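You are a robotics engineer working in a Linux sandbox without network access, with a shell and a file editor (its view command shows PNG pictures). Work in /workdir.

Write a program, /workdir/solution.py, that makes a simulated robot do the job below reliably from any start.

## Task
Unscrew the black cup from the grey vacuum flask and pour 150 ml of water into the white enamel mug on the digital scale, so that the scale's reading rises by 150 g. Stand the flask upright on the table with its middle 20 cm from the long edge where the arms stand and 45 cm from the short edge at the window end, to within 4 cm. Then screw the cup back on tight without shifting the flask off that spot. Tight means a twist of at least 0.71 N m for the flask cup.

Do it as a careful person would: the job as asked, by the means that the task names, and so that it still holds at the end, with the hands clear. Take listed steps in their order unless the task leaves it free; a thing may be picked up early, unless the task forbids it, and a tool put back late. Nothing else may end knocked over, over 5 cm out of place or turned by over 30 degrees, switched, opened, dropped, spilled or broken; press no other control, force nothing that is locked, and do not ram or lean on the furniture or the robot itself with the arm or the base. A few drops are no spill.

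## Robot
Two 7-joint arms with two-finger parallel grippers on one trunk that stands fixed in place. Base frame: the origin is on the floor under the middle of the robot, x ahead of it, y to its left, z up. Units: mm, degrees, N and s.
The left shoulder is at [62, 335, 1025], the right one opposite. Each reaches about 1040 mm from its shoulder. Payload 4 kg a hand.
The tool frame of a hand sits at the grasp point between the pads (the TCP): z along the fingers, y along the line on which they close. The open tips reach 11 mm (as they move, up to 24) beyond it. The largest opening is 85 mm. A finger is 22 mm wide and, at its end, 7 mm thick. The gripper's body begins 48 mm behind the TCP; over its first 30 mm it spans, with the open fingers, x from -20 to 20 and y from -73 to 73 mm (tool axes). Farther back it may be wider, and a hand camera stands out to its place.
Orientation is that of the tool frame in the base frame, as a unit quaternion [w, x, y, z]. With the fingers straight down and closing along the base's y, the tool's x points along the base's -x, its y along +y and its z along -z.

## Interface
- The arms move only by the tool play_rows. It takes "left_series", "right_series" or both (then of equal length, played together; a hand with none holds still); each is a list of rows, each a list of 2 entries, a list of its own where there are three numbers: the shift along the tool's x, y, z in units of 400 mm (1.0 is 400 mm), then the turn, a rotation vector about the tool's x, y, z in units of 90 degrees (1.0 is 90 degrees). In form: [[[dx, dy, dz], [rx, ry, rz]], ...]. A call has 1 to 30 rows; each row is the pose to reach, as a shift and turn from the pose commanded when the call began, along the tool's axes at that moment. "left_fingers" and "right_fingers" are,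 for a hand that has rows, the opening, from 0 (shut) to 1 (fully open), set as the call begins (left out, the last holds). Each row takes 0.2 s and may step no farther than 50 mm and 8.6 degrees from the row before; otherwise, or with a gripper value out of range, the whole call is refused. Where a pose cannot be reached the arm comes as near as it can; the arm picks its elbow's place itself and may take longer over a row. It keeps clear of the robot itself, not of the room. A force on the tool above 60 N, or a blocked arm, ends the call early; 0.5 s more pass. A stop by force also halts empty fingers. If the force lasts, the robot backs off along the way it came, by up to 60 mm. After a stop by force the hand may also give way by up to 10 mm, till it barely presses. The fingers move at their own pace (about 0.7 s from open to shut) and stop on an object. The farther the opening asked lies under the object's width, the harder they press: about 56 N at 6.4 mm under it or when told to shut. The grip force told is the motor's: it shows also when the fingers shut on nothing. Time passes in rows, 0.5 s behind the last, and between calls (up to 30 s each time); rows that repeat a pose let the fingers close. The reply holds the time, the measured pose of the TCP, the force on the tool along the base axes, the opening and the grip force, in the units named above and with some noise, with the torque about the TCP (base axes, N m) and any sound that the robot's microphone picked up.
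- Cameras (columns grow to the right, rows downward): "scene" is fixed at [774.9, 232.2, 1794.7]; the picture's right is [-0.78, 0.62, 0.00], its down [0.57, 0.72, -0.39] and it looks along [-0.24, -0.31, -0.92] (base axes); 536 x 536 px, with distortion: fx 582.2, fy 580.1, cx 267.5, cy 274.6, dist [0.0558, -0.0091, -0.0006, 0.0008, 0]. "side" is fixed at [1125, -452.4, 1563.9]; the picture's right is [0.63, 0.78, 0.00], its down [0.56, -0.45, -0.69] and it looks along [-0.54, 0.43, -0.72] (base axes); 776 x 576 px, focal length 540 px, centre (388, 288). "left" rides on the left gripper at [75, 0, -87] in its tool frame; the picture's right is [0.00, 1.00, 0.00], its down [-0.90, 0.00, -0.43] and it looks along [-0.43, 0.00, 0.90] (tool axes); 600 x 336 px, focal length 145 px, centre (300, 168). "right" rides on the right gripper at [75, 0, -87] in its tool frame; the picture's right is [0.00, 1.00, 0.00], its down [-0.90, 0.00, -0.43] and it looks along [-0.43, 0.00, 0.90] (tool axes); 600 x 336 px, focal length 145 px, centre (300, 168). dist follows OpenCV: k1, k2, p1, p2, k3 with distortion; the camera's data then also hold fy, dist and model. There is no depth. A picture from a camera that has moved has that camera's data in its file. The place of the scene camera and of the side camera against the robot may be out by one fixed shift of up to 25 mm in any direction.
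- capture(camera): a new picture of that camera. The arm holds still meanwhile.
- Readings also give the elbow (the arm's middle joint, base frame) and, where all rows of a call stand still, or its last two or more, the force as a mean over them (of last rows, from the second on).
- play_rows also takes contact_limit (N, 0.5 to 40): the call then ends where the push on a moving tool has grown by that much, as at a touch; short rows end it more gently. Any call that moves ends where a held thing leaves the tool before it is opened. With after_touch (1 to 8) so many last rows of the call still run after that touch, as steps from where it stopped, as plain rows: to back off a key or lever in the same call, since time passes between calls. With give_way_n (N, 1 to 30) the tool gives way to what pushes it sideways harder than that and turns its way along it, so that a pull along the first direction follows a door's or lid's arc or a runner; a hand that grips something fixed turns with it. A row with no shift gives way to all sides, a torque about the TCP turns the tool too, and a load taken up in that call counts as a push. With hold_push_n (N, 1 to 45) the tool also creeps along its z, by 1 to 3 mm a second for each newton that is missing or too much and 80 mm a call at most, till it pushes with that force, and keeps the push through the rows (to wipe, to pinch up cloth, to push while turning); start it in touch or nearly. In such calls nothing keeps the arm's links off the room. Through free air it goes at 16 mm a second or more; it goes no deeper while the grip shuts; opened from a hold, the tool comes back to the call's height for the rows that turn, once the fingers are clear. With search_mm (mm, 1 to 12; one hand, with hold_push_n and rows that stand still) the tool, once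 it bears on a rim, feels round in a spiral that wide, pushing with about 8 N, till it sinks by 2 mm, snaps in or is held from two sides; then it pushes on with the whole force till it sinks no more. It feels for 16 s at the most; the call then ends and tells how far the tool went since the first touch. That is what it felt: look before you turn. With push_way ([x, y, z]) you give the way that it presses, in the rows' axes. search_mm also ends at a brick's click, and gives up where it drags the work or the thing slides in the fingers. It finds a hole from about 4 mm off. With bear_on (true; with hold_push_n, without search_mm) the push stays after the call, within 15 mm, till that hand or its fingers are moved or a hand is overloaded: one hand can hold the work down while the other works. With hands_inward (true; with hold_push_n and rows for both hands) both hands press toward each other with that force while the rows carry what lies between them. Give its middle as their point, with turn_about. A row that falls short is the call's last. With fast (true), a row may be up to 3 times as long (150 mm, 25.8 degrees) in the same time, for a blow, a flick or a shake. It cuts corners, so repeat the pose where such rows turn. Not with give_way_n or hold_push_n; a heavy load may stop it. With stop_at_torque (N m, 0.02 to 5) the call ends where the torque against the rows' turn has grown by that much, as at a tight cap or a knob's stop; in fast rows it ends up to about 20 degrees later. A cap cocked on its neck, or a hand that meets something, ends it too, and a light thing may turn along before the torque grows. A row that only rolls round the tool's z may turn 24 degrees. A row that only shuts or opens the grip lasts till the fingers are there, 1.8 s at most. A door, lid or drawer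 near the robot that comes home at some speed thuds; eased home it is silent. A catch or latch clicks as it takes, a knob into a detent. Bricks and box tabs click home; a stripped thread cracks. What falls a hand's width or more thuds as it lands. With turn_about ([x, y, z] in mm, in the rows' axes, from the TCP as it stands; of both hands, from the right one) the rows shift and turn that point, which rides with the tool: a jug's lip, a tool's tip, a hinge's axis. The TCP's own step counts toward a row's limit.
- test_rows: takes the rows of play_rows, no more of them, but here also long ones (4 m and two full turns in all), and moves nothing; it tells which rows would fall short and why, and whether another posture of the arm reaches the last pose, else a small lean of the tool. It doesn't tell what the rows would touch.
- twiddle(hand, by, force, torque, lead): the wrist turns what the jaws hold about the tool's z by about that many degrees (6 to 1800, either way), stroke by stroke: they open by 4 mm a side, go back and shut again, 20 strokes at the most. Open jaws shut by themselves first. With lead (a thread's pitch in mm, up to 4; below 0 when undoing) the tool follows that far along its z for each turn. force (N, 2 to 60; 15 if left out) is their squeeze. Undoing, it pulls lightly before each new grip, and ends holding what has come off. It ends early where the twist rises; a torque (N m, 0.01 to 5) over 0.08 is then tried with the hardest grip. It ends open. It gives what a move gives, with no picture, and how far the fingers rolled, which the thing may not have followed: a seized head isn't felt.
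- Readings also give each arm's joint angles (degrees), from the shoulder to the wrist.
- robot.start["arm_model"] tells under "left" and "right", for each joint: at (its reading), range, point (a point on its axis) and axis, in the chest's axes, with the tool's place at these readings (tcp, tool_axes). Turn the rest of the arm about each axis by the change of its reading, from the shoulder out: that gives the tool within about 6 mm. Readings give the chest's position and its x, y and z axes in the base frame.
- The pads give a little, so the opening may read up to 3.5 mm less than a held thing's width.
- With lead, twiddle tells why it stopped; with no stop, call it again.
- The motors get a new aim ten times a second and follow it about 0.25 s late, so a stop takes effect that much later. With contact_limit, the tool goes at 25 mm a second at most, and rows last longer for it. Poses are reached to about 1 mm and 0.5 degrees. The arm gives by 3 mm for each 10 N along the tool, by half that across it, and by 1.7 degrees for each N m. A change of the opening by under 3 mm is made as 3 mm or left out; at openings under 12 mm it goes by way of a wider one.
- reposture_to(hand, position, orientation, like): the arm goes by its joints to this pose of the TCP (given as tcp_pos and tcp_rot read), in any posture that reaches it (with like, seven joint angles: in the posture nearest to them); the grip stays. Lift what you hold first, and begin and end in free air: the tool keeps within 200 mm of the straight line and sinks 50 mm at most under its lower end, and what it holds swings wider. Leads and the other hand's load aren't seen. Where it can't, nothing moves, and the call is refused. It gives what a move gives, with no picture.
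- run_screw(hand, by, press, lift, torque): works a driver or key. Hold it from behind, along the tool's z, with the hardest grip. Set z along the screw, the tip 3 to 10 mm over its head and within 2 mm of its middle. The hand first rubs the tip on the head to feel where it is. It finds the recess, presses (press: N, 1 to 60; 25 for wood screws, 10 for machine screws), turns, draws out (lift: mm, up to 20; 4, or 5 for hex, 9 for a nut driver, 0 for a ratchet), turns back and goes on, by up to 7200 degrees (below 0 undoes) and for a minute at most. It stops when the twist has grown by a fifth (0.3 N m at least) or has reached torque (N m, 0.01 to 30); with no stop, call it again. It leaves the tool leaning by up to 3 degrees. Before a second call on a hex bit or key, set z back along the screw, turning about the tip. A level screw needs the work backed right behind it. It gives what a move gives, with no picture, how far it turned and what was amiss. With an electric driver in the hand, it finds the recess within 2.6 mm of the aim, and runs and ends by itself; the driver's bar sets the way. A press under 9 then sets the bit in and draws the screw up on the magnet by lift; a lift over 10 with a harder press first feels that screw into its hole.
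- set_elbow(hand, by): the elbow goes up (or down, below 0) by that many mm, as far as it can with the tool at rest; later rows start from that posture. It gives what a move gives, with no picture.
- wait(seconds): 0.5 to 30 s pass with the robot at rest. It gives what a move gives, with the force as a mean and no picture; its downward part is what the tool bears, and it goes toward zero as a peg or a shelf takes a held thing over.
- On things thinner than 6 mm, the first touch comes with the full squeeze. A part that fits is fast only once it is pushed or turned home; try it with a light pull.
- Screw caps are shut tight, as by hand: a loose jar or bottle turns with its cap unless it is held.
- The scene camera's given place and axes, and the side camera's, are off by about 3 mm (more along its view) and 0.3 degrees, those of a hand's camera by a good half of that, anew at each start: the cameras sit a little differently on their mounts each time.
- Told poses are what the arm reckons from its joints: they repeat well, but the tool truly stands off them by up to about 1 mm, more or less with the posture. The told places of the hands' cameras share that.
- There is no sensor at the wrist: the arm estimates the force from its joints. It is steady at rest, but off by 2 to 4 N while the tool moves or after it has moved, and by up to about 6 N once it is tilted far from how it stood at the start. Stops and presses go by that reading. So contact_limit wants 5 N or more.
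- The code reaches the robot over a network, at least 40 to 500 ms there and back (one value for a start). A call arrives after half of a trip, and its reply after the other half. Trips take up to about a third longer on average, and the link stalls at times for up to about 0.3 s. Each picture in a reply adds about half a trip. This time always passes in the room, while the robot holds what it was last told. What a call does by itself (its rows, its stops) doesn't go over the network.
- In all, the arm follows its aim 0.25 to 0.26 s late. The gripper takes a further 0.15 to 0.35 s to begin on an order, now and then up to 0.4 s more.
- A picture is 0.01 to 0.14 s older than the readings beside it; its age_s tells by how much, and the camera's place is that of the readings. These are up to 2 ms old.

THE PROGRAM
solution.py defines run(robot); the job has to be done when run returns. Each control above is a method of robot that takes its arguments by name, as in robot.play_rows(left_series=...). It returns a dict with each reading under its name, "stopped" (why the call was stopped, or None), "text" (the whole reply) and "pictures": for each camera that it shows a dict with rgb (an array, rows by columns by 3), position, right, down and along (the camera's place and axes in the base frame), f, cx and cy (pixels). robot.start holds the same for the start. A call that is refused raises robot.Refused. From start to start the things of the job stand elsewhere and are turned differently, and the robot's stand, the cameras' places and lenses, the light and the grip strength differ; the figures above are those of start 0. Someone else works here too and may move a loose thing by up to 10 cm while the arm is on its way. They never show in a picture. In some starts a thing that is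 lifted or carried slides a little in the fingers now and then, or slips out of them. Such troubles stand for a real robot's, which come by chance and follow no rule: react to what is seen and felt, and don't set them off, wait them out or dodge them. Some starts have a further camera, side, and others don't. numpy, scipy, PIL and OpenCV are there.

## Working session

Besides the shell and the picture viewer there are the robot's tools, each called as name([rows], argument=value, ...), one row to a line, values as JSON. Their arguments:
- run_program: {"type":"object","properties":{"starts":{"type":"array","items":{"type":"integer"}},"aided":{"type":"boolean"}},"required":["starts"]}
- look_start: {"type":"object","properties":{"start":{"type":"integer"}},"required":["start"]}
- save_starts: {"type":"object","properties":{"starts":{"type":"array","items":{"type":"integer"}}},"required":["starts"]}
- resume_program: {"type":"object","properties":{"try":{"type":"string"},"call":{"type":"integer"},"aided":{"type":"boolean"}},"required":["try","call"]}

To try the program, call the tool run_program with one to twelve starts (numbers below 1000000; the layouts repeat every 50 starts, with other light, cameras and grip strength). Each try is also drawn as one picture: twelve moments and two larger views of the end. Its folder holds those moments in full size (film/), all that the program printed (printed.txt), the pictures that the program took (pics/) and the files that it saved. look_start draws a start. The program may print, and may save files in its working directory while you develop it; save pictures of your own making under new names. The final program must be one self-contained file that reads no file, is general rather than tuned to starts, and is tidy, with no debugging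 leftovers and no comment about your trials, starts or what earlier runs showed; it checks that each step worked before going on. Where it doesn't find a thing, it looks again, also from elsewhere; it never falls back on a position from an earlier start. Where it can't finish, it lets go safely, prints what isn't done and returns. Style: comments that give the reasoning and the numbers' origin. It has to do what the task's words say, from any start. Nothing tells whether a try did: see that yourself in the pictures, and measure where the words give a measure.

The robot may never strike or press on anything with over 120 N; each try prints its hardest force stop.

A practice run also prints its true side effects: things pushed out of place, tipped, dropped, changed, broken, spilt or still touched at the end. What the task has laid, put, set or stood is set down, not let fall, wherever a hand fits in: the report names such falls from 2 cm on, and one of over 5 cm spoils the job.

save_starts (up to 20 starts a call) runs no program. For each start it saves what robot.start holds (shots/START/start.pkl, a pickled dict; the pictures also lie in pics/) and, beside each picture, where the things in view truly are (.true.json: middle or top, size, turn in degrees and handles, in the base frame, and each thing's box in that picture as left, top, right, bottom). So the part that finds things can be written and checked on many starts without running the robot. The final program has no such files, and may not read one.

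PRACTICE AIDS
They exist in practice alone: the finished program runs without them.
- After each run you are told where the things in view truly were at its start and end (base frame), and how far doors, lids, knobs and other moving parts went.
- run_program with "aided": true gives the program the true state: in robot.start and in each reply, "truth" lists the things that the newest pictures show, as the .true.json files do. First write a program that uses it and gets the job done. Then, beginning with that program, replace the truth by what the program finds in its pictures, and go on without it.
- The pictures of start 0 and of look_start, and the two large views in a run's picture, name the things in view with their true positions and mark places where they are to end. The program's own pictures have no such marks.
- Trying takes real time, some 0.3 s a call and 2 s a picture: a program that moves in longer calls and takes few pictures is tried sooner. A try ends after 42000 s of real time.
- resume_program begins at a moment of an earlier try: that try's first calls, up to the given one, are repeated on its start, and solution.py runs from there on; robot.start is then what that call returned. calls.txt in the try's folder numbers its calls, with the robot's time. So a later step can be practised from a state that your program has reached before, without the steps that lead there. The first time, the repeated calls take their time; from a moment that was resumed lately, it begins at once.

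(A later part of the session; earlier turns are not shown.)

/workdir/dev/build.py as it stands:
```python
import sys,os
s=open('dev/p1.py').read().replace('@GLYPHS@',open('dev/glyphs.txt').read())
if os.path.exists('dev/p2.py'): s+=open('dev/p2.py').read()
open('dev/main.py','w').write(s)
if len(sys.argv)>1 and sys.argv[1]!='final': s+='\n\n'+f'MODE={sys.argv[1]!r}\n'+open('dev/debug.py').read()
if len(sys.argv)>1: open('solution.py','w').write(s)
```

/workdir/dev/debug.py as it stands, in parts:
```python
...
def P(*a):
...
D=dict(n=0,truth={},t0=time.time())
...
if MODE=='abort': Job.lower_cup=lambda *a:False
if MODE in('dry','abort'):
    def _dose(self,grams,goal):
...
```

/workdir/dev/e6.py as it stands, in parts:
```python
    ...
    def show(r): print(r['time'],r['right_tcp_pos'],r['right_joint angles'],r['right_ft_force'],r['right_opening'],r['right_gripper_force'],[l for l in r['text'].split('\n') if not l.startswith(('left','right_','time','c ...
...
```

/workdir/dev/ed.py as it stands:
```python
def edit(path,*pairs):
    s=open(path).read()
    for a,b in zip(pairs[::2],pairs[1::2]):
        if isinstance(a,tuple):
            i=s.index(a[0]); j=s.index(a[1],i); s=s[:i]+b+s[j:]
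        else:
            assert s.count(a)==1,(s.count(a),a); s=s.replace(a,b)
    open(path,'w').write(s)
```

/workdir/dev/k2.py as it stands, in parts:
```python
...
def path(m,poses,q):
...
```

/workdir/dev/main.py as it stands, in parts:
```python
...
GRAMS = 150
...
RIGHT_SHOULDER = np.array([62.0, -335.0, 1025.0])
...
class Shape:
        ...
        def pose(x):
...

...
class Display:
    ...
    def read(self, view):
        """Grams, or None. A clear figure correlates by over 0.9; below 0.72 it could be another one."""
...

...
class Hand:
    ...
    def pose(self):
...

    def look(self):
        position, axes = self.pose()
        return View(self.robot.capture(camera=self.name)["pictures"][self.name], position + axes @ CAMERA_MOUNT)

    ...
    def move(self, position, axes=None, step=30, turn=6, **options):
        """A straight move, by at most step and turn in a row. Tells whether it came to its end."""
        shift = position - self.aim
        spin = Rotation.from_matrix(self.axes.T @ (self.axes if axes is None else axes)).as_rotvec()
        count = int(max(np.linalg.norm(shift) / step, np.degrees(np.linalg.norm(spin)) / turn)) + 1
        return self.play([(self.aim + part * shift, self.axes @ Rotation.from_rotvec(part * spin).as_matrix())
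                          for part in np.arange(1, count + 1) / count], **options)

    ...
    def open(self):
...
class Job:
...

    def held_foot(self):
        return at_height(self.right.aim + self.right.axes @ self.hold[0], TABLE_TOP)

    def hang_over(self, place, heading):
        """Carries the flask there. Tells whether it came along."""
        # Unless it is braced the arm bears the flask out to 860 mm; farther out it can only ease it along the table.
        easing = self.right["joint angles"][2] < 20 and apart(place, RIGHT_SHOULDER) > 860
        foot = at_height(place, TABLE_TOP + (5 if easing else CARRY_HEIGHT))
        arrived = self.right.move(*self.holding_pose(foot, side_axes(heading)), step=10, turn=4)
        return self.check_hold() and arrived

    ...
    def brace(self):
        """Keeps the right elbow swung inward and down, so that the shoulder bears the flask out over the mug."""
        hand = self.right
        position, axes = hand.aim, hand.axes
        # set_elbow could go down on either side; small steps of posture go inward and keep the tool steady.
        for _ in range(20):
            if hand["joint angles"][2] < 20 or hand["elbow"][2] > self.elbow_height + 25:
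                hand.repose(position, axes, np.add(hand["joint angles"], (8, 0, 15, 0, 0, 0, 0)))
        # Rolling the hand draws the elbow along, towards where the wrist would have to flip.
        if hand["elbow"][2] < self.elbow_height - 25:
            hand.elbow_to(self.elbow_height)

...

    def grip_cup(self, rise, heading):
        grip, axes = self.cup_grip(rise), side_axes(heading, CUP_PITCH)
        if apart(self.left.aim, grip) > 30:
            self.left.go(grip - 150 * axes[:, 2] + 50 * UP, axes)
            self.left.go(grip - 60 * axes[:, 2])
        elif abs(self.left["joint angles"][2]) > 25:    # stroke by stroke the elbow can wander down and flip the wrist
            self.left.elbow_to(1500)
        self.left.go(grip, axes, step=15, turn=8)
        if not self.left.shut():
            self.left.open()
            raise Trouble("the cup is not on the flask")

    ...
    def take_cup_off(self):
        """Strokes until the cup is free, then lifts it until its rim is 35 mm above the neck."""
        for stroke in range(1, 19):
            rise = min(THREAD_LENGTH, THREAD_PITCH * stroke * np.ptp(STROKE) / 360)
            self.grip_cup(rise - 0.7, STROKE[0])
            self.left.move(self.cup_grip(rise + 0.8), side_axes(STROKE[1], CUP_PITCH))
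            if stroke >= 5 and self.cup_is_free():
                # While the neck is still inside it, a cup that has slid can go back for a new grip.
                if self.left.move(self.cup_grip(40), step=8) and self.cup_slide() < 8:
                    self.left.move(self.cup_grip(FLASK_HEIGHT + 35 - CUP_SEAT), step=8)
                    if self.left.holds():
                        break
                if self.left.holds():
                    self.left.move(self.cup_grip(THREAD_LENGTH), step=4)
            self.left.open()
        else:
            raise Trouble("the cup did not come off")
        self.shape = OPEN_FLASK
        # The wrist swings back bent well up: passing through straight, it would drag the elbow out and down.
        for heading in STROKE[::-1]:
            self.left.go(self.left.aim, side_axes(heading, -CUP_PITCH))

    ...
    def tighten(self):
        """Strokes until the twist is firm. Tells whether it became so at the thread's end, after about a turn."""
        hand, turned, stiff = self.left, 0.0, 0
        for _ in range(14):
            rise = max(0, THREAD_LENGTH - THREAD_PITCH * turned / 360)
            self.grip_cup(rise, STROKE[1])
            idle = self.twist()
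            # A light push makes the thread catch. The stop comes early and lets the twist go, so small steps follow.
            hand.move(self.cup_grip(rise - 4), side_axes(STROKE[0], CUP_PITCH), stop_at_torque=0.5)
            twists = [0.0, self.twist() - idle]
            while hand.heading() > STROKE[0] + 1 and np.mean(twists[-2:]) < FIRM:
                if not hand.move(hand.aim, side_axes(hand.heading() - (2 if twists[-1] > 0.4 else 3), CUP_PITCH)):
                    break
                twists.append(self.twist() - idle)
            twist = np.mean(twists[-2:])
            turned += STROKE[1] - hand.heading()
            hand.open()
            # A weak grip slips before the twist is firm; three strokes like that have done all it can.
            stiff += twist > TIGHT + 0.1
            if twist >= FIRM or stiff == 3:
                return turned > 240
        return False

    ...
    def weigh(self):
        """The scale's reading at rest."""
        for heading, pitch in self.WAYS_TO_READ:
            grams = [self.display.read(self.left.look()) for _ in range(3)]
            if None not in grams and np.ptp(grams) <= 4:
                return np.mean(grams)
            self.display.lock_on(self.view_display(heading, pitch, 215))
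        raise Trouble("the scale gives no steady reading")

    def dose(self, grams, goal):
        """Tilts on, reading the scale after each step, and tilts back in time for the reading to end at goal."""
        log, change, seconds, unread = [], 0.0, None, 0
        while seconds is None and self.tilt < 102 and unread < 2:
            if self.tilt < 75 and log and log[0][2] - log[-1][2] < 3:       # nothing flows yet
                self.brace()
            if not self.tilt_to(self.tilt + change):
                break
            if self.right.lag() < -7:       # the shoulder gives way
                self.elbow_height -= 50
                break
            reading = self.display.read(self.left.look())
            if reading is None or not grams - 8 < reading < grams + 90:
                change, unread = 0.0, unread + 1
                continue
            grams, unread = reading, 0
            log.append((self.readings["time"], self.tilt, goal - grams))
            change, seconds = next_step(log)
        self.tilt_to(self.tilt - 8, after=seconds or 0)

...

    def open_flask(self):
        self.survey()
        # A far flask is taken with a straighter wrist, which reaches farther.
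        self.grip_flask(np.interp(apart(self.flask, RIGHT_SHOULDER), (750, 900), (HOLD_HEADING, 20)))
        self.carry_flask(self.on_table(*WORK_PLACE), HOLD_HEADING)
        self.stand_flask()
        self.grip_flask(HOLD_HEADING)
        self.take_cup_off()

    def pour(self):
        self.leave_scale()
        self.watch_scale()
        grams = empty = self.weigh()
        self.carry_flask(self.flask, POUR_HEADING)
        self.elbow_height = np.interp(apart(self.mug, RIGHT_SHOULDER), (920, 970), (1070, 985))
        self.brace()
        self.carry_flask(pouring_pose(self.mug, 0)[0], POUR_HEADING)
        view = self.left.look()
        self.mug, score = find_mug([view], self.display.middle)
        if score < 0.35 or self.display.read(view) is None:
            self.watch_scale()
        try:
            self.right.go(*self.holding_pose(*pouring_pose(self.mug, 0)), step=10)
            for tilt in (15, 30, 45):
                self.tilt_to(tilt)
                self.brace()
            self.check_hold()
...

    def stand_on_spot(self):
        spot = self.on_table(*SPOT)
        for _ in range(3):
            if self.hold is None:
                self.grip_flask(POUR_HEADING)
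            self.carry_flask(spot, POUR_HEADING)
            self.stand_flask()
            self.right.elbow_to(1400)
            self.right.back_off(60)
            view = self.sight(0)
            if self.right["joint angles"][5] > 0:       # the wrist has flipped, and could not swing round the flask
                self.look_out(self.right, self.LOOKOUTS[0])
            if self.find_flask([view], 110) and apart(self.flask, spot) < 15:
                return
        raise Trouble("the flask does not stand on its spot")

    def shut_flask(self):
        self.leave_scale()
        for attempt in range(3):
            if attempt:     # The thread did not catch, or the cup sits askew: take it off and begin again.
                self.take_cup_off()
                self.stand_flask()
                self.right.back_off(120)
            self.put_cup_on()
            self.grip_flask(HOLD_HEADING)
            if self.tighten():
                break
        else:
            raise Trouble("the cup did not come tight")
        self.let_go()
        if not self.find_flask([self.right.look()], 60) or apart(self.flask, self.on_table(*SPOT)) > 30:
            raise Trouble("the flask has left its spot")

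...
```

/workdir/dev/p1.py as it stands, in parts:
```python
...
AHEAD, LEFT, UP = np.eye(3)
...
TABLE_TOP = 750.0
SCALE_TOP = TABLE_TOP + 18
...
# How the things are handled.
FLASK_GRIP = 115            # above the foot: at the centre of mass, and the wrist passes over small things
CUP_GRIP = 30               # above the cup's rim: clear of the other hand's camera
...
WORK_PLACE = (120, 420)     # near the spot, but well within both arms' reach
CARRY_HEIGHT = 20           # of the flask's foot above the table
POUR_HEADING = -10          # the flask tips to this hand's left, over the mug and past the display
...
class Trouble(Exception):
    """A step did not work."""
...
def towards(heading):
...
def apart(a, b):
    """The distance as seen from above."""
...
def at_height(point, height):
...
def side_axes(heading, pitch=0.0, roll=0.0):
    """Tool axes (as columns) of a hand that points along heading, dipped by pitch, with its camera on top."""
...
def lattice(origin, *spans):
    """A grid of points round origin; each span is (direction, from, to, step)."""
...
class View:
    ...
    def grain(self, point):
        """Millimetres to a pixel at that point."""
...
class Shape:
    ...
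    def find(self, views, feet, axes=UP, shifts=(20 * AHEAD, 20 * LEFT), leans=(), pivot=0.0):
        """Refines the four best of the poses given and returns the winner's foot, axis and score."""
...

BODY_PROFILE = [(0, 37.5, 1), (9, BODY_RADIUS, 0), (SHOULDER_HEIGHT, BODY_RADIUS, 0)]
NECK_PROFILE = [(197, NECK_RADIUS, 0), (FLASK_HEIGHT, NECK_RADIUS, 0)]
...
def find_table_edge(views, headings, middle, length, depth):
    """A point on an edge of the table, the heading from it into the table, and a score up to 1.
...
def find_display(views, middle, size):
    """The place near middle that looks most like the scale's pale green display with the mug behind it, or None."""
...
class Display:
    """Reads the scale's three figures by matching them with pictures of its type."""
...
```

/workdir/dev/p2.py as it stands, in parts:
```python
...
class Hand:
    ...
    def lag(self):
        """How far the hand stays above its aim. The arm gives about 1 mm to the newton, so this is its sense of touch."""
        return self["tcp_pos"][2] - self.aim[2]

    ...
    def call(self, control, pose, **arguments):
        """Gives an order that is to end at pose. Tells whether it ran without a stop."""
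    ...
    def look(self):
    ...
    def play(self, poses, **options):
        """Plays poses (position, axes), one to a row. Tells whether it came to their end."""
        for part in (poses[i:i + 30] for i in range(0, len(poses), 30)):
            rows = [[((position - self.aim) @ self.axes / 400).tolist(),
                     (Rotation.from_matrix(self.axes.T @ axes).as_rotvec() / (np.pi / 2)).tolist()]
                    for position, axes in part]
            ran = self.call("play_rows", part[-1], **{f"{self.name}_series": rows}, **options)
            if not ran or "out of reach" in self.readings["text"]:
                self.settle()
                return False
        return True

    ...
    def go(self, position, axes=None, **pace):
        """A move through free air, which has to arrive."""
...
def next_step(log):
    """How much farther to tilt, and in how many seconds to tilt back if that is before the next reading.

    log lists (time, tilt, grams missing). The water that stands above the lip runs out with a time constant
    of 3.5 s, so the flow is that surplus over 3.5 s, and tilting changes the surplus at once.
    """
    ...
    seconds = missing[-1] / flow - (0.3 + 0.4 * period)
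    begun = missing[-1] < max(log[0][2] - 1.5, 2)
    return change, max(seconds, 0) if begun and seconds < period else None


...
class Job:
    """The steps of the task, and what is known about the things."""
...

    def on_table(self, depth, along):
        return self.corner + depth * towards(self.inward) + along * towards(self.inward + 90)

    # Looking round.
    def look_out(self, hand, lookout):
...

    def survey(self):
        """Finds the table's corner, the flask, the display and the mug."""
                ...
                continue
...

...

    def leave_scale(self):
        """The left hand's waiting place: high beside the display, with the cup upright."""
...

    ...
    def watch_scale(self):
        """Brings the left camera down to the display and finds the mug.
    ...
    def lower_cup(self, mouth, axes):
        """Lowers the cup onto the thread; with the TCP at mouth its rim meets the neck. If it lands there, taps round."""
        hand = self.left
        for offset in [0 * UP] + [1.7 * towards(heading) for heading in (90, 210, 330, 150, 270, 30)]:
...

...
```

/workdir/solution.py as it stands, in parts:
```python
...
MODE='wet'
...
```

View /workdir/runs/018_start118/film.png

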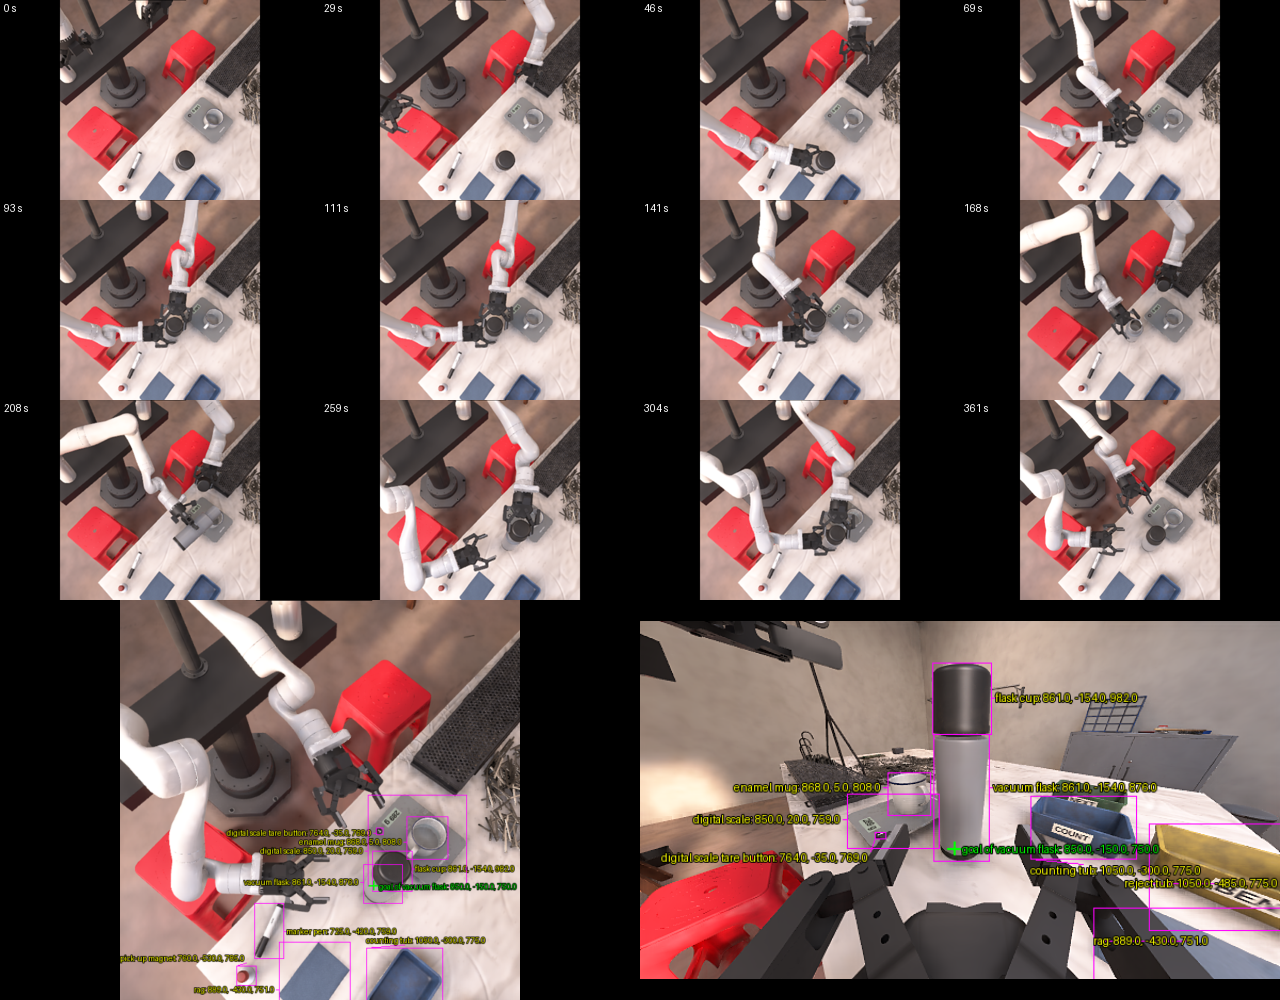

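```bash
cd /workdir && cat > /tmp/e1.py <<'EOF'
import sys; sys.path.insert(0,'dev')
from ed import edit
edit('dev/p1.py',
"FLASK_GRIP = 115            # above the foot: at the centre of mass, and the wrist passes over small things",
"FLASK_GRIP = 115            # above the foot: near the centre of mass, and the wrist passes over small things",
"CARRY_HEIGHT = 20           # of the flask's foot above the table",
"CARRY_HEIGHT = 20           # of the flask's foot above the table: just higher than the scale's plate",
"BODY_PROFILE = [",
"# Outlines as measured in the pictures. The flask has a black foot ring, the mug a dark rolled rim.\nBODY_PROFILE = [",
)
edit('dev/p2.py',
'''"""How far the hand stays above its aim. The arm gives about 1 mm to the newton, so this is its sense of touch."""''',
'''"""How far the hand stays above its aim. The arm gives about 1 mm to the newton, so this tells of a touch."""''',
'''        """Plays poses (position, axes), one to a row. Tells whether it came to their end."""''',
'''        """Plays poses (position, axes), one to a row and 30 to a call. Tells whether it came to their end."""''',
'''    begun = missing[-1] < max(log[0][2] - 1.5, 2)
''',
'''    begun = missing[-1] < max(log[0][2] - 1.5, 2)       # until the reading moves, the flow is only a guess
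''',
'''    def on_table(self, depth, along):
''',
'''    def on_table(self, depth, along):
        """The point of the table top so far from the near long edge and from the short edge at the window."""
''',
("    def survey(self):","    def leave_scale(self):"),
'''    def find_corner(self, views):
        """Looks for the long edge in front of the robot and the short edge on its right. Tells whether both show.

        An edge in plain sight scores over 0.55. The strips searched cover all that the arms can reach.
        """
        near, self.inward, score = find_table_edge(views, range(-10, 11), at_height((650, 0), TABLE_TOP), 900, 600)
        if score < 0.4:
            return False
        inward, along = towards(self.inward), towards(self.inward + 90)
        end, _, score = find_table_edge(views[:1], [self.inward + 90], near + 350 * inward - 550 * along, 700, 700)
        if score < 0.4:
            return False
        self.corner = near + ((end - near) @ along) * along
        return True

    def find_flask(self, views, reach, near=None):
        """Looks for the standing flask within reach of near, or of where it was. Tells whether it is there.

        From afar it scores over 0.5 and other things under 0.4; from between the fingers only part of it shows.
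        """
        near = self.flask if near is None else near
        step = max(reach / 60, views[0].grain(near + FLASK_GRIP * UP))
        feet = lattice(near, (AHEAD, -reach, reach, step), (LEFT, -reach, reach, step))
        foot, _, score = self.shape.find(views, feet[apart(feet, views[0].eye) > 60])
        found = score > (0.42 if reach > 20 else 0.3)
        if found:
            self.flask = foot
        return found

    def survey(self):
        """Finds the table's corner, then the flask, the display and the mug on the part of it within reach."""
        for lookout in self.LOOKOUTS:
            views = [self.look_out(hand, lookout) for hand in (self.right, self.left)]
            if self.find_corner(views):
                display = find_display(views[1:], at_height(self.on_table(420, 600), SCALE_TOP), 800)
                if display is not None and self.find_flask(views, 400, near=self.on_table(250, 450)):
                    break
        else:
            raise Trouble("the table's corner, the flask and the scale were not all found")
        self.display = Display(display, self.inward)
        # From outside, the table's front face passes for part of its top; from above the table it is hidden.
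        inward = towards(self.inward)
        self.leave_scale()
        self.left.go(self.left.aim + 30 * inward, side_axes(-65, 40))
        near, _, score = find_table_edge([self.left.look()], [self.inward], self.on_table(10, 500), 700, 90)
        if score > 0.17:        # the hand and the stools hide much of the edge from here
            self.corner += ((near - self.corner) @ inward) * inward
        self.watch_scale()
        self.leave_scale()

''',
'''        """Lowers the cup onto the thread; with the TCP at mouth its rim meets the neck. If it lands there, taps round."""
''',
'''        """Lowers the cup onto the thread, and tells whether it got there. With the TCP at mouth its rim meets the neck.

        A cup that lands on the neck holds the hand back; it is then tried a little to each side.
        """
''',
)
EOF
python3 /tmp/e1.py && awk 'length>120{print FILENAME": "FNR": "length}' dev/p1.py dev/p2.py; grep -n "FIND_TABLE_EDGE" runs/018_start1029/log.txt | cut -c1-150; grep -n '"n": [0-9]*,' runs/018_start1029/meta.jsonl | cut -c1-80 | head -5; ls runs/018_start1029/pics | head
```

```text
3:    FIND_TABLE_EDGE -> (array([627.5,   0. , 750. ]), 0, np.float64(0.5826271511861031)) 
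4:    FIND_TABLE_EDGE -> (array([ 977.5, -597.5,  750. ]), 90, np.float64(0.7530261486560315)) 
13:    FIND_TABLE_EDGE -> (array([651. , -97.5, 750. ]), 0, np.float64(0.2976716672136484)) 
1:{"cam": "right", "n": 2, "tag": "survey/look_out", "truth": {"vacuum flask": {
2:{"cam": "left", "n": 4, "tag": "survey/look_out", "truth": {"vacuum flask": {"
3:{"cam": "left", "n": 7, "tag": "open_flask/survey", "truth": {"vacuum flask": 
4:{"cam": "left", "n": 9, "tag": "watch_scale/view_display", "truth": {"vacuum f
5:{"cam": "right", "n": 12, "tag": "open_flask/grip_flask", "truth": {"vacuum fl
000_left.json
000_left.png
000_right.json
000_right.png
000_scene.json
000_scene.png
000_side.json
000_side.png
003_right.json
003_right.png
```

View /workdir/runs/018_start1029/pics/008_left.png

```text
The path /workdir/runs/018_start1029/pics/008_left.png does not exist. Please provide a valid path.
```

```bash
cd /workdir && ls runs/018_start1029/pics/*.png | head -12
```

```text
runs/018_start1029/pics/000_left.png
runs/018_start1029/pics/000_right.png
runs/018_start1029/pics/000_scene.png
runs/018_start1029/pics/000_side.png
runs/018_start1029/pics/003_right.png
runs/018_start1029/pics/006_left.png
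runs/018_start1029/pics/010_left.png
runs/018_start1029/pics/012_left.png
runs/018_start1029/pics/016_right.png
runs/018_start1029/pics/019_right.png
runs/018_start1029/pics/021_right.png
runs/018_start1029/pics/023_right.png
```

View /workdir/runs/018_start1029/pics/010_left.png

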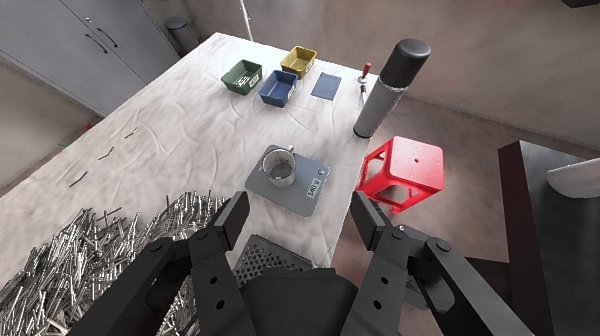

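```bash
cd /workdir && cat > /tmp/e2.py <<'EOF'
import sys; sys.path.insert(0,'dev')
from ed import edit
edit('dev/p2.py',
"        if score > 0.17:        # the hand and the stools hide much of the edge from here",
"        if score > 0.17:        # in so narrow a strip even a faint line is the edge",
'''        """A straight move, by at most step and turn in a row. Tells whether it came to its end."""''',
'''        """A straight move, by at most step and turn in a row (50 and 8.6 are allowed). Tells whether it arrived."""''',
'''    def look(self):
        position, axes = self.pose()''',
'''    def look(self):
        """A new picture. The camera's place follows from its mount and the tool's measured pose."""
        position, axes = self.pose()''',
'''    def held_foot(self):
''',
'''    def held_foot(self):
        """The point of the table under the gripped flask."""
''',
'''    def hang_over(self, place, heading):''',
'''    def is_braced(self):
        """Whether the right elbow is swung inward; the third joint rolls the upper arm."""
        return self.right["joint angles"][2] >= 20

    def hang_over(self, place, heading):''',
'''        easing = self.right["joint angles"][2] < 20 and apart(place, RIGHT_SHOULDER) > 860''',
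'''        easing = not self.is_braced() and apart(place, RIGHT_SHOULDER) > 860''',
'''            if hand["joint angles"][2] < 20 or hand["elbow"][2] > self.elbow_height + 25:''',
'''            if not self.is_braced() or hand["elbow"][2] > self.elbow_height + 25:''',
'''    def grip_cup(self, rise, heading):
''',
'''    def grip_cup(self, rise, heading):
        """Grips the cup at the start of a stroke: from afar along the fingers, else by swinging round it."""
''',
'''        """Strokes until the cup is free, then lifts it until its rim is 35 mm above the neck."""
''',
'''        """Strokes until the cup is free, then lifts it until its rim is 35 mm above the neck.

        The thread is about a turn long, or eight strokes; twice as many leave room for a grip that slips.
        """
''',
'''        """Strokes until the twist is firm. Tells whether it became so at the thread's end, after about a turn."""
''',
'''        """Strokes until the twist is firm. Tells whether it became so at the thread's end.

        That comes after about a turn; a cup that jams in under two thirds of one sits askew.
        """
''',
'''        """The scale's reading at rest."""''',
'''        """The scale's reading at rest: the mean of three that agree within its jitter."""''',
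'''        """Tilts on, reading the scale after each step, and tilts back in time for the reading to end at goal."""
''',
'''        """Tilts on, reading the scale after each step, and tilts back in time for the reading to end at goal.

        It also tilts back if the scale can't be read, or at 102 degrees, where the flask is empty.
        Going back by 8 degrees lifts the lip above the water at any flow that next_step asks for.
        """
''',
'''            if reading is None or not grams - 8 < reading < grams + 90:
''',
'''            if reading is None or not grams - 8 < reading < grams + 90:     # such a jump is a misread figure
''',
'''    def open_flask(self):
''',
'''    def open_flask(self):
        """Stands the flask where both hands reach it, holds it there and unscrews the cup."""
''',
'''    def pour(self):
''',
'''    def pour(self):
        """Pours until the scale's reading has risen by GRAMS, and tops up if it settles 5 g or more short."""
''',
'''        self.elbow_height = np.interp(apart(self.mug''',
'''        # The farther off the mug, the lower the elbow has to be for the shoulder to bear the flask.
        self.elbow_height = np.interp(apart(self.mug''',
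'''        view = self.left.look()
        self.mug, score''',
'''        view = self.left.look()     # the mug or the scale may have been moved meanwhile
        self.mug, score''',
'''    def stand_on_spot(self):
''',
'''    def stand_on_spot(self):
        """Stands the flask within 15 mm of the spot; the rest of the 40 mm allowed is for the table's edges."""
''',
'''    def shut_flask(self):
''',
'''    def shut_flask(self):
        """Puts the cup on and tightens it while the right hand keeps the flask from turning or shifting."""
''',
)
EOF
python3 /tmp/e2.py && awk 'length>120{print FILENAME": "FNR": "length}' dev/p1.py dev/p2.py; python3 dev/build.py && python3 -m py_compile dev/main.py && python3 - <<'EOF'
import ast,re
s=open('/workdir/dev/main.py').read(); t=ast.parse(s)
names=set()
for n in ast.walk(t):
    if isinstance(n,(ast.FunctionDef,ast.ClassDef)): names.add(n.name)
    if isinstance(n,ast.Name) and isinstance(n.ctx,ast.Store): names.add(n.id)
    if isinstance(n,ast.Attribute) and isinstance(n.ctx,ast.Store): names.add(n.attr)
for n in sorted(names):
    if len(re.findall(r'\b'+n+r'\b',s))<2: print('unused',n)
for f in ast.walk(t):
    if isinstance(f,ast.FunctionDef):
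        st={n.id for n in ast.walk(f) if isinstance(n,ast.Name) and isinstance(n.ctx,ast.Store)}
        ld={n.id for n in ast.walk(f) if isinstance(n,ast.Name) and isinstance(n.ctx,ast.Load)}
        if st-ld-{'_'}: print(f.name,st-ld)
EOF
sed -n '/def pour(self)/,/def stand_on_spot/p' dev/p2.py
```

```text
unused __getitem__
unused run
    def pour(self):
        """Pours until the scale's reading has risen by GRAMS, and tops up if it settles 5 g or more short."""
        self.leave_scale()
        self.watch_scale()
        grams = empty = self.weigh()
        self.carry_flask(self.flask, POUR_HEADING)
        # The farther off the mug, the lower the elbow has to be for the shoulder to bear the flask.
        self.elbow_height = np.interp(apart(self.mug, RIGHT_SHOULDER), (920, 970), (1070, 985))
        self.brace()
        self.carry_flask(pouring_pose(self.mug, 0)[0], POUR_HEADING)
        view = self.left.look()     # the mug or the scale may have been moved meanwhile
        self.mug, score = find_mug([view], self.display.middle)
        if score < 0.35 or self.display.read(view) is None:
            self.watch_scale()
        try:
            self.right.go(*self.holding_pose(*pouring_pose(self.mug, 0)), step=10)
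            for tilt in (15, 30, 45):
                self.tilt_to(tilt)
                self.brace()
            self.check_hold()
            for attempt in range(4):
                if attempt:
                    self.brace()
                    self.tilt_to(self.tilt + 6, turn=1)     # slowly, or a wave slops over the lip
                self.dose(grams, empty + GRAMS)
                grams = self.weigh()
                if grams > empty + GRAMS - 5:
                    break
        finally:
            self.right_flask()
        print(f"The scale's reading rose by {grams - empty:.0f} g.")
        if abs(grams - empty - GRAMS) > 10:
            raise Trouble(f"{grams - empty:.0f} g were poured")

    def stand_on_spot(self):
```

```bash
cd /workdir && sed -i 's/or at 102 degrees, where the flask is empty\./or at 102 degrees, where the flask is all but empty./' dev/p2.py && python3 - <<'EOF'
import sys; sys.path.insert(0,'dev')
from ed import edit
edit('dev/debug.py',
"if MODE in('dry','abort'):",
'''if MODE=='moved':
    rng=np.random.default_rng(); D['skip']=int(rng.integers(1,3))
    _fc=Job.find_corner
    def _find_corner(s,v):
        ok=_fc(s,v); D['skip']-=1; P('    CORNER',s.corner,ok); return ok and D['skip']<0
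    Job.find_corner=_find_corner
    _sv=Job.survey
    def _survey(s):
        _sv(s); d=95*towards(rng.uniform(0,360)); s.flask=s.flask+d; print('flask belief shifted',d)
    Job.survey=_survey
    _pr=Job.pour
    def pour(self):
        d=70*towards(rng.uniform(100,250)); self.display.middle=self.display.middle+d; print('display belief shifted',d); _pr(self)
    Job.pour=pour
if MODE in('dry','abort','moved'):''')
EOF
python3 dev/build.py moved && python3 -m py_compile solution.py
```

```text
(no output)
```

run_program(starts=[33,34,35,36,37,38], aided=true)

```text
start 33: the program ran to its end; ended at 392 s after 228 calls; force stops 0; side effects: none; picture: runs/019_start33/film.png
truly, at the start (base frame, mm): vacuum flask middle [760.0, -81.0, 876.0], turned -129.0 degrees; enamel mug middle [818.0, 55.0, 808.0], turned -90.0 degrees; work table front top [760.0, -50.0, 750.0], turned -90.0 degrees; flask cup middle [760.0, -81.0, 982.0], turned -129.0 degrees
truly, at the end (base frame, mm): vacuum flask middle [803.0, -101.0, 876.0], turned 171.0 degrees; enamel mug middle [818.0, 55.0, 808.0], turned -90.0 degrees; work table front top [760.0, -50.0, 750.0], turned -90.0 degrees; flask cup middle [803.0, -101.0, 982.0], turned -130.0 degrees; marker pen middle [675.0, -370.0, 759.0], turned -70.0 degrees; digital scale tare button middle [714.0, 15.0, 769.0], slid to -0.0 (shut 0.0, open 2.0); rag middle [839.0, -380.0, 751.0], its own corners [[786.0, -307.0, 751.0], [795.0, -456.0, 751.0], [799.0, -459.0, 753.0], [786.0, -310.0, 753.0]], 53% lying open; pick-up magnet middle [710.0, -480.0, 785.0], turned -90.0 degrees; digital scale middle [800.0, 70.0, 759.0], turned -90.0 degrees; counting tub middle [1000.0, -250.0, 775.0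], turned -87.0 degrees; reject tub middle [1000.0, -435.0, 775.0], turned -94.0 degrees
truly, parts that move: digital scale tare button slides from 0 (shut) to 2 (open) mm: -0 at the start, -0 to -0 on the way, -0 at the end
flask belief shifted [-86.8 -38.6   0. ]
display belief shifted [-69.9  -3.7   0. ]
The scale's reading rose by 150 g.
All done.

start 34: the program ran to its end; ended at 221 s after 101 calls; force stops 0; side effects: flask/cap is still touched; picture: runs/019_start34/film.png
truly, at the start (base frame, mm): vacuum flask middle [730.0, -147.0, 876.0], turned 99.0 degrees; enamel mug middle [918.0, 55.0, 808.0], turned -90.0 degrees; work table front top [860.0, -50.0, 750.0], turned -90.0 degrees; flask cup middle [730.0, -147.0, 982.0], turned 99.0 degrees
truly, at the end (base frame, mm): vacuum flask middle [901.0, -104.0, 876.0], turned 42.0 degrees; enamel mug middle [918.0, 55.0, 808.0], turned -90.0 degrees; work table front top [860.0, -50.0, 750.0], turned -90.0 degrees; flask cup middle [813.0, -122.0, 1085.0], turned 107.0 degrees; digital scale tare button middle [814.0, 15.0, 769.0], slid to -0.0 (shut 0.0, open 2.0); digital scale middle [900.0, 70.0, 759.0], turned -90.0 degrees; marker pen middle [775.0, -370.0, 759.0], turned -70.0 degrees; rag middle [939.0, -380.0, 751.0], its own corners [[886.0, -307.0, 751.0], [895.0, -456.0, 751.0], [899.0, -458.0, 753.0], [886.0, -310.0, 753.0]], 53% lying open; counting tub middle [1100.0, -250.0, 775.0], turned -87.0 degrees; pick-up magnet middle [810.0, -480.0, 785.0], turned -90.0 degrees; heaped strip middle [1032.0, 224.0, 755.0], turned 1.0 degrees; heaped strip middle [1028.0, 235.0, 756.0], turned -38.0 degrees; heaped strip middle [1035.0, 232.0, 751.0], turned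 -60.0 degrees; heaped strip middle [1040.0, 234.0, 753.0], turned -38.0 degrees; heaped strip middle [1031.0, 242.0, 755.0], turned -48.0 degrees; heaped strip middle [1044.0, 239.0, 760.0], turned -53.0 degrees
truly, parts that move: digital scale tare button slides from 0 (shut) to 2 (open) mm: -0 at the start, -0 to -0 on the way, -0 at the end
flask belief shifted [15.9 93.7  0. ]
display belief shifted [-53.5  45.2   0. ]
Could not pour 150 g: the left hand did not get to [ 721.  226. 1068.]: out of reach
Could not stand the flask on its spot: the right hand did not get to [ 779. -102.  970.]: out of reach
Could not take the hands clear: the left hand did not get to [ 721.  226. 1068.]: out of reach
Not done: pour 150 g; stand the flask on its spot; screw the cup on tight

start 35: the program ran to its end; ended at 329 s after 174 calls; force stops 0; side effects: none; picture: runs/019_start35/film.png
truly, at the start (base frame, mm): vacuum flask middle [824.0, -203.0, 876.0], turned -64.0 degrees; enamel mug middle [868.0, 5.0, 808.0], turned -90.0 degrees; work table front top [810.0, -100.0, 750.0], turned -90.0 degrees
truly, at the end (base frame, mm): vacuum flask middle [858.0, -155.0, 876.0], turned -112.0 degrees; enamel mug middle [868.0, 5.0, 808.0], turned -90.0 degrees; work table front top [810.0, -100.0, 750.0], turned -90.0 degrees; flask cup middle [858.0, -155.0, 982.0], turned -71.0 degrees; marker pen middle [725.0, -420.0, 759.0], turned -70.0 degrees; digital scale tare button middle [764.0, -35.0, 769.0], slid to -0.0 (shut 0.0, open 2.0); rag middle [889.0, -430.0, 751.0], its own corners [[836.0, -357.0, 751.0], [845.0, -506.0, 751.0], [849.0, -509.0, 753.0], [836.0, -360.0, 753.0]], 53% lying open; pick-up magnet middle [760.0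, -530.0, 785.0], turned -90.0 degrees; digital scale middle [850.0, 20.0, 759.0], turned -90.0 degrees; counting tub middle [1050.0, -300.0, 775.0], turned -87.0 degrees; reject tub middle [1050.0, -485.0, 775.0], turned -94.0 degrees; heaped strip middle [982.0, 173.0, 755.0], turned 1.0 degrees
truly, parts that move: digital scale tare button slides from 0 (shut) to 2 (open) mm: -0 at the start, -0 to -0 on the way, -0 at the end
flask belief shifted [ 92.4 -22.2   0. ]
display belief shifted [-45.5 -53.2   0. ]
Could not pour 150 g: the left hand did not get to [669.  79. 838.]: out of reach
Not done: pour 150 g

start 36: the program ran to its end; ended at 30 s after 9 calls; force stops 0; side effects: none; picture: runs/019_start36/film.png
truly, at the start (base frame, mm): vacuum flask middle [853.0, -173.0, 876.0], turned -3.0 degrees; enamel mug middle [818.0, 5.0, 808.0], turned -90.0 degrees; work table front top [760.0, -100.0, 750.0], turned -90.0 degrees; digital scale tare button middle [714.0, -35.0, 769.0], slid to -0.0 (shut 0.0, open 2.0)
truly, at the end (base frame, mm): vacuum flask middle [853.0, -173.0, 876.0], turned -3.0 degrees; enamel mug middle [818.0, 5.0, 808.0], turned -90.0 degrees; work table front top [760.0, -100.0, 750.0], turned -90.0 degrees; pick-up magnet middle [710.0, -530.0, 785.0], turned -90.0 degrees; marker pen middle [675.0, -420.0, 759.0], turned -70.0 degrees; flask cup middle [853.0, -173.0, 982.0], turned -3.0 degrees; digital scale tare button middle [714.0, -35.0, 769.0], slid to -0.0 (shut 0.0, open 2.0); digital scale middle [800.0, 20.0, 759.0], turned -90.0 degrees
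truly, parts that move: digital scale tare button slides from 0 (shut) to 2 (open) mm: -0 at the start, -0 to -0 on the way, -0 at the end
Could not unscrew the cup: it found no way there; nothing moved
Not done: unscrew the cup; pour 150 g; stand the flask on its spot; screw the cup on tight

start 37: the program ran to its end; ended at 420 s after 230 calls; force stops 0; side effects: none; picture: runs/019_start37/film.png
truly, at the start (base frame, mm): vacuum flask middle [700.0, -125.0, 876.0], turned -138.0 degrees; enamel mug middle [868.0, 55.0, 808.0], turned -90.0 degrees; work table front top [810.0, -50.0, 750.0], turned -90.0 degrees
truly, at the end (base frame, mm): vacuum flask middle [849.0, -102.0, 876.0], turned 171.0 degrees; enamel mug middle [868.0, 55.0, 808.0], turned -90.0 degrees; work table front top [810.0, -50.0, 750.0], turned -90.0 degrees; flask cup middle [849.0, -102.0, 982.0], turned -142.0 degrees; marker pen middle [725.0, -370.0, 759.0], turned -70.0 degrees; digital scale tare button middle [764.0, 15.0, 769.0], slid to -0.0 (shut 0.0, open 2.0); rag middle [889.0, -380.0, 751.0], its own corners [[836.0, -307.0, 751.0], [845.0, -456.0, 751.0], [849.0, -459.0, 753.0], [836.0, -310.0, 753.0]], 53% lying open; pick-up magnet middle [760.0, -480.0, 785.0], turned -90.0 degrees; digital scale middle [850.0, 70.0, 759.0], turned -90.0 degrees; counting tub middle [1050.0, -250.0, 775.0], turned -87.0 degrees; reject tub middle [1050.0, -435.0, 775.0], turned -94.0 degrees
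truly, parts that move: digital scale tare button slides from 0 (shut) to 2 (open) mm: -0 at the start, -0 to -0 on the way, -0 at the end
flask belief shifted [ 63.9 -70.3   0. ]
display belief shifted [-47.7 -51.2   0. ]
The scale's reading rose by 150 g.
All done.

start 38: the program ran to its end; ended at 31 s after 9 calls; force stops 0; side effects: none; picture: runs/019_start38/film.png
truly, at the start (base frame, mm): vacuum flask middle [887.0, -123.0, 876.0], turned 153.0 degrees; enamel mug middle [918.0, 55.0, 808.0], turned -90.0 degrees; work table front top [860.0, -50.0, 750.0], turned -90.0 degrees
truly, at the end (base frame, mm): vacuum flask middle [887.0, -123.0, 876.0], turned 153.0 degrees; enamel mug middle [918.0, 55.0, 808.0], turned -90.0 degrees; work table front top [860.0, -50.0, 750.0], turned -90.0 degrees; flask cup middle [887.0, -123.0, 982.0], turned 153.0 degrees; pick-up magnet middle [810.0, -480.0, 785.0], turned -90.0 degrees; marker pen middle [775.0, -370.0, 759.0], turned -70.0 degrees; digital scale tare button middle [814.0, 15.0, 769.0], slid to -0.0 (shut 0.0, open 2.0)
truly, parts that move: digital scale tare button slides from 0 (shut) to 2 (open) mm: -0 at the start, -0 to -0 on the way, -0 at the end
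Could not unscrew the cup: it found no way there; nothing moved
Not done: unscrew the cup; pour 150 g; stand the flask on its spot; screw the cup on tight
```

```bash
cd /workdir && for s in 36 38; do echo == $s; cut -c1-230 runs/019_start$s/log.txt; tail -2 runs/019_start$s/calls.txt | cut -c1-200; done; for s in 34 35; do echo == $s; grep -n -A14 "pour/leave_scale" runs/019_start$s/log.txt | cut -c1-330 | head -24; done
```

```text
== 36
  1 t=10.5 w=14 survey/look_out R repo p=[ 539.7 -400.  1089.6] dp=[-0.3  0.  -0.4] az=20 F=[-2.3 -0.6  1.8] Tz=-0.01,-0.27 o=85.1 J=[-71  21 -35 136  67 -57 -19] e=1419
  3 t=19.4 w=25 survey/look_out L repo p=[ 539.8  200.4 1089.5] dp=[-0.2  0.4 -0.5] az=-30 F=[-1.3 -4.1  0.9] Tz=0.84,-0.06 o=85.1 J=[-20  14 -16 144  39 -60 -11] e=1433
    FIND_TABLE_EDGE -> (array([585.5,   0. , 750. ]), 0, np.float64(0.7983599376286008)) 
    FIND_TABLE_EDGE -> (array([ 935.5, -600.5,  750. ]), 90, np.float64(0.7637053497077883)) 
    CORNER [ 585.5 -600.5  750. ] True
  5 t=23.9 w=31 survey/look_out R repo p=[ 580.5 -480.  1130. ] dp=[0.5 0.  0. ] az=35 F=[-2.8  0.6  0.4] Tz=0.81,-0.57 o=85.1 J=[-26  30  35 107  86 -96 -47] e=1387
  7 t=29.5 w=40 survey/look_out L repo p=[ 560.2   59.9 1129.9] dp=[ 0.2 -0.1 -0.1] az=-10 F=[ 1.4 -2.4  3. ] Tz=0.56,-0.57 o=85.1 J=[ 51  14   5 128 -48 -51  27] e=1432
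    FIND_TABLE_EDGE -> (array([591.5,   0. , 750. ]), 0, np.float64(0.7082378367051722)) 
    FIND_TABLE_EDGE -> (array([ 941.5, -600.5,  750. ]), 90, np.float64(0.6616727617051866)) 
    CORNER [ 591.5 -600.5  750. ] True
7 29.5 s reposture_to
8 29.6 s capture
== 38
  1 t=10.3 w=13 survey/look_out R repo p=[ 540.5 -400.  1089.7] dp=[ 0.5  0.  -0.3] az=20 F=[3.7 2.3 3.7] Tz=0.01,0.04 o=85.1 J=[-70  21 -35 136  67 -57 -19] e=1418
  3 t=19.5 w=24 survey/look_out L repo p=[ 539.8  200.  1090.2] dp=[-0.2  0.   0.2] az=-30 F=[ 2.   3.9 -0.7] Tz=-0.57,-0.04 o=85.1 J=[-20  14 -16 144  38 -60 -11] e=1433
    FIND_TABLE_EDGE -> (array([675.5,   0. , 750. ]), 0, np.float64(0.6795107591598429)) 
    FIND_TABLE_EDGE -> (array([1025.5, -552.5,  750. ]), 90, np.float64(0.7751884204429268)) 
    CORNER [ 675.5 -552.5  750. ] True
  5 t=24.3 w=32 survey/look_out R repo p=[ 580.1 -479.9 1129.2] dp=[ 0.1  0.1 -0.8] az=35 F=[2.2 1.  1.9] Tz=-0.61,0.21 o=85.1 J=[-25  30  36 107  86 -96 -47] e=1387
  7 t=30.0 w=40 survey/look_out L repo p=[ 559.4   59.5 1129.9] dp=[-0.6 -0.5 -0.1] az=-10 F=[2.5 6.3 0. ] Tz=-1.04,0.25 o=85.1 J=[ 50  14   4 128 -48 -51  27] e=1433
    FIND_TABLE_EDGE -> (array([681.5,   0. , 750. ]), 0, np.float64(0.7677357991536459)) 
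    FIND_TABLE_EDGE -> (array([1031.5, -555.5,  750. ]), 90, np.float64(0.7296814999337924)) 
    CORNER [ 681.5 -555.5  750. ] True
7 30.0 s reposture_to
8 30.2 s capture
== 34
106: 90 t=202.6 w=370 pour/leave_scale L play p=[ 816.3 -125.5 1068.6] dp=[  95.8 -351.4    0.6] az=-28 F=[ 3.2 -3.2 -1.6] Tz=-0.09,0.37 o=73.3 J=[  32   59   -2   77  175   56 -175] e=1243 !! left hand out of reach, approached as far as the arm can: row 1 (row 1: joint 5, 7 at its end (1 is at the shoulder); short by 20.0 mm an
107- 91 t=204.7 w=374 carry_flask/hang_over R play p=[ 820.2 -132.3  885.2] dp=[-0.1 -0.1  0.2] az=45 F=[  1.1  -1.9 -10. ] Tz=-0.13,0.33 o=72.4 J=[  2  71   8  82  46 -76 -25] e=1163
108-    FIND92 hang_over/check_hold open held [ 820.2 -131.7  771.5] tilt=0.3 s=0.58 err=[-1.3 -1.3  1. ] truetilt=0
109-    CHECK_HOLD -> True (array([-115.,   -0.,   -0.]), array([57.3,  0. ,  0. ]))
110- 93 t=209.7 w=384 carry_flask/hang_over R play p=[ 898.8 -103.7  868.1] dp=[-0.2 -1.2 -1.9] az=-10 F=[ 0.  -2.3 -9.2] Tz=-0.20,0.48 o=72.4 J=[ 27  77  -1  65 -44 -61  26] e=1118
111-    FIND94 hang_over/check_hold open held [ 898.2 -103.2  753.1] tilt=0.5 s=0.63 err=[-1.9  0.2 -0.4] truetilt=1
112-    CHECK_HOLD -> True (array([-115.,   -0.,   -0.]), array([57.3,  0. ,  0. ]))
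113- 95 t=211.7 w=388 stand_on_spot/stand_flask R play p=[ 899.4 -103.5  864.9] dp=[ 0.4 -1.   3.9] az=-10 F=[-0.8 -0.4 -5.7] Tz=-0.18,0.05 o=72.4 J=[ 27  78  -1  64 -44 -61  26] e=1113
114- 96 t=214.3 w=392 stand_on_spot/stand_flask R play p=[ 899.3 -102.4  862.9] dp=[0.3 0.1 1.9] az=-10 F=[-0.4 -1.4 -0.9] Tz=-0.18,0.38 o=84.8 J=[ 27  78  -1  64 -44 -62  26] e=1111 right_fingers=1
115- 97 t=215.4 w=394 stand_on_spot R set_ p=[ 899.3 -102.5  863.1] dp=[0.3 0.  2.1] az=-10 F=[-0.5 -1.5 -1. ] Tz=-0.17,0.38 o=84.8 J=[ 27  78  -1  64 -44 -62  26] e=1111 by=289.0 !! right hand out of reach, approached as far as the arm can: row 1
116- 98 t=216.8 w=396 stand_on_spot R play p=[839.7 -92.1 861. ] dp=[-0.2 -0.   0. ] az=-10 F=[ 0.  -0.9 -1.9] Tz=-0.17,0.16 o=84.8 J=[ 31  75  -2  76 -45 -70  21] e=1136
117- 99 t=218.4 w=398 stand_on_spot/sight R play p=[800.9 -98.4 925.8] dp=[ 21.9   4.1 -44.2] az=-4 F=[  1.   -0.3 -13.7] Tz=-0.23,0.01 o=84.8 J=[ 30  64   0  93 -36 -73  14] e=1208 !! right hand out of reach, approached as far as the arm can: row 4 (row 4: the arm would meet the other arm; short by 21.0 mm and 2.0 degrees)
118-100 t=219.4 w=400 let_go L play p=[ 815.7 -127.7 1083.1] dp=[-0.6 -2.2 13.1] az=-28 F=[ 1.8 -2.1 10.2] Tz=-0.19,-0.13 o=73.3 J=[  32   57   -2   77  174   52 -175] e=1257
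119-101 t=220.6 w=402 let_go/leave_scale L play p=[ 813.3 -121.5 1082.5] dp=[  92.8 -347.4   14.5] az=-28 F=[ 5.3 -6.  10.9] Tz=0.21,-0.03 o=73.3 J=[  32   56   -2   79  174   53 -175] e=1260 !! left hand out of reach, approached as far as the arm can: row 1 (row 1: joint 5, 7 at its end (1 is at the shoulder); short by 20.0 mm 
== 35
106: 90 t=188.5 w=335 pour/leave_scale L play p=[ 679.4   79.2 1068.6] dp=[-0.1 -0.3  0.6] az=-50 F=[-0.2  1.  -2.3] Tz=-0.02,0.59 o=72.9 J=[  34  108  137  110  -18 -114 -140] e=889
107- 91 t=191.1 w=340 watch_scale/view_display L play p=[673.2  78.  885.2] dp=[ 4.5 -0.5 47.4] az=-61 F=[-0.5  1.7 -1.4] Tz=-0.05,0.61 o=72.9 J=[  12  119  175   92  -35 -118 -153] e=822 !! left hand out of reach, approached as far as the arm can: row 10 (row 10: joint 3, 6 at its end (1 is at the shoulder); short by 9.0 mm and
108- 92 t=192.4 w=343 carry_flask/hang_over R play p=[ 776.1 -183.8  884.9] dp=[ 0.4 -0.  -0.1] az=45 F=[ 4.1  0.7 -8.6] Tz=-0.03,0.51 o=73.9 J=[ -1  69  12  91  49 -85 -23] e=1175
109-    FIND93 hang_over/check_hold open held [ 777.6 -184.4  769.4] tilt=0.1 s=0.63 err=[ 1.6 -2.2 -0.1] truetilt=0
110-    CHECK_HOLD -> True (array([-115.,   -0.,   -0.]), array([57.3,  0. ,  0. ]))
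111- 94 t=196.2 w=350 carry_flask/hang_over R play p=[ 854.  -154.3  883.6] dp=[ 0.  -0.8 -1.4] az=-10 F=[ 1.1  0.6 -7. ] Tz=-0.05,-0.17 o=73.9 J=[ 24  71  -1  82 -38 -69  17] e=1164
112-    FIND95 hang_over/check_hold open held [ 853.5 -156.1  768. ] tilt=0.4 s=0.70 err=[ 0.3 -2.9 -0.5] truetilt=0
113-    CHECK_HOLD -> True (array([-115.,   -0.,   -0.]), array([57.3,  0. ,  0. ]))
114- 96 t=198.4 w=355 stand_on_spot/stand_flask R play p=[ 854.7 -153.5  865. ] dp=[0.7 0.  4. ] az=-10 F=[-0.9  0.4  1.7] Tz=-0.04,-0.11 o=73.9 J=[ 25  73  -1  81 -38 -69  16] e=1146
115- 97 t=200.5 w=359 stand_on_spot/stand_flask R play p=[ 854.8 -153.5  865.2] dp=[0.8 0.  4.2] az=-10 F=[1.1 0.6 0.8] Tz=-0.02,-0.10 o=85.1 J=[ 25  73  -1  81 -38 -69  16] e=1146 right_fingers=1
116- 98 t=201.3 w=360 stand_on_spot R set_ p=[ 854.7 -153.5  864.8] dp=[0.7 0.  3.8] az=-10 F=[1.1 0.8 0.5] Tz=-0.04,-0.12 o=85.1 J=[ 25  73  -1  81 -38 -69  16] e=1146 by=254.0 !! right hand out of reach, approached as far as the arm can: row 1
117- 99 t=202.7 w=362 stand_on_spot R play p=[ 795.2 -143.3  861. ] dp=[ 0.3 -0.2  0. ] az=-10 F=[1.4 0.2 0.6] Tz=0.02,0.01 o=85.1 J=[ 28  71  -2  91 -40 -78  12] e=1160
118-100 t=204.2 w=364 stand_on_spot/sight R play p=[ 733.5 -154.   970.5] dp=[-0.5 -0.5  0.5] az=0 F=[1.5 0.6 0.9] Tz=0.01,0.10 o=85.1 J=[ 25  53  -1 114 -26 -79   6] e=1278
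119-    FIND101 stand_on_spot/find_flask open  [ 856.9 -154.9  750. ] tilt=0.0 s=0.62 err=[ 1.9 -2.9  0.5] truetilt=0
120-102 t=207.1 w=370 shut_flask/leave_scale L play p=[ 678.7   79.3 1068.6] dp=[-0.8 -0.2  0.6] az=-50 F=[-1.3  1.  -2.3] Tz=-0.08,-0.06 o=72.9 J=[  28  113  147  110  -26 -110 -150] e=855
```

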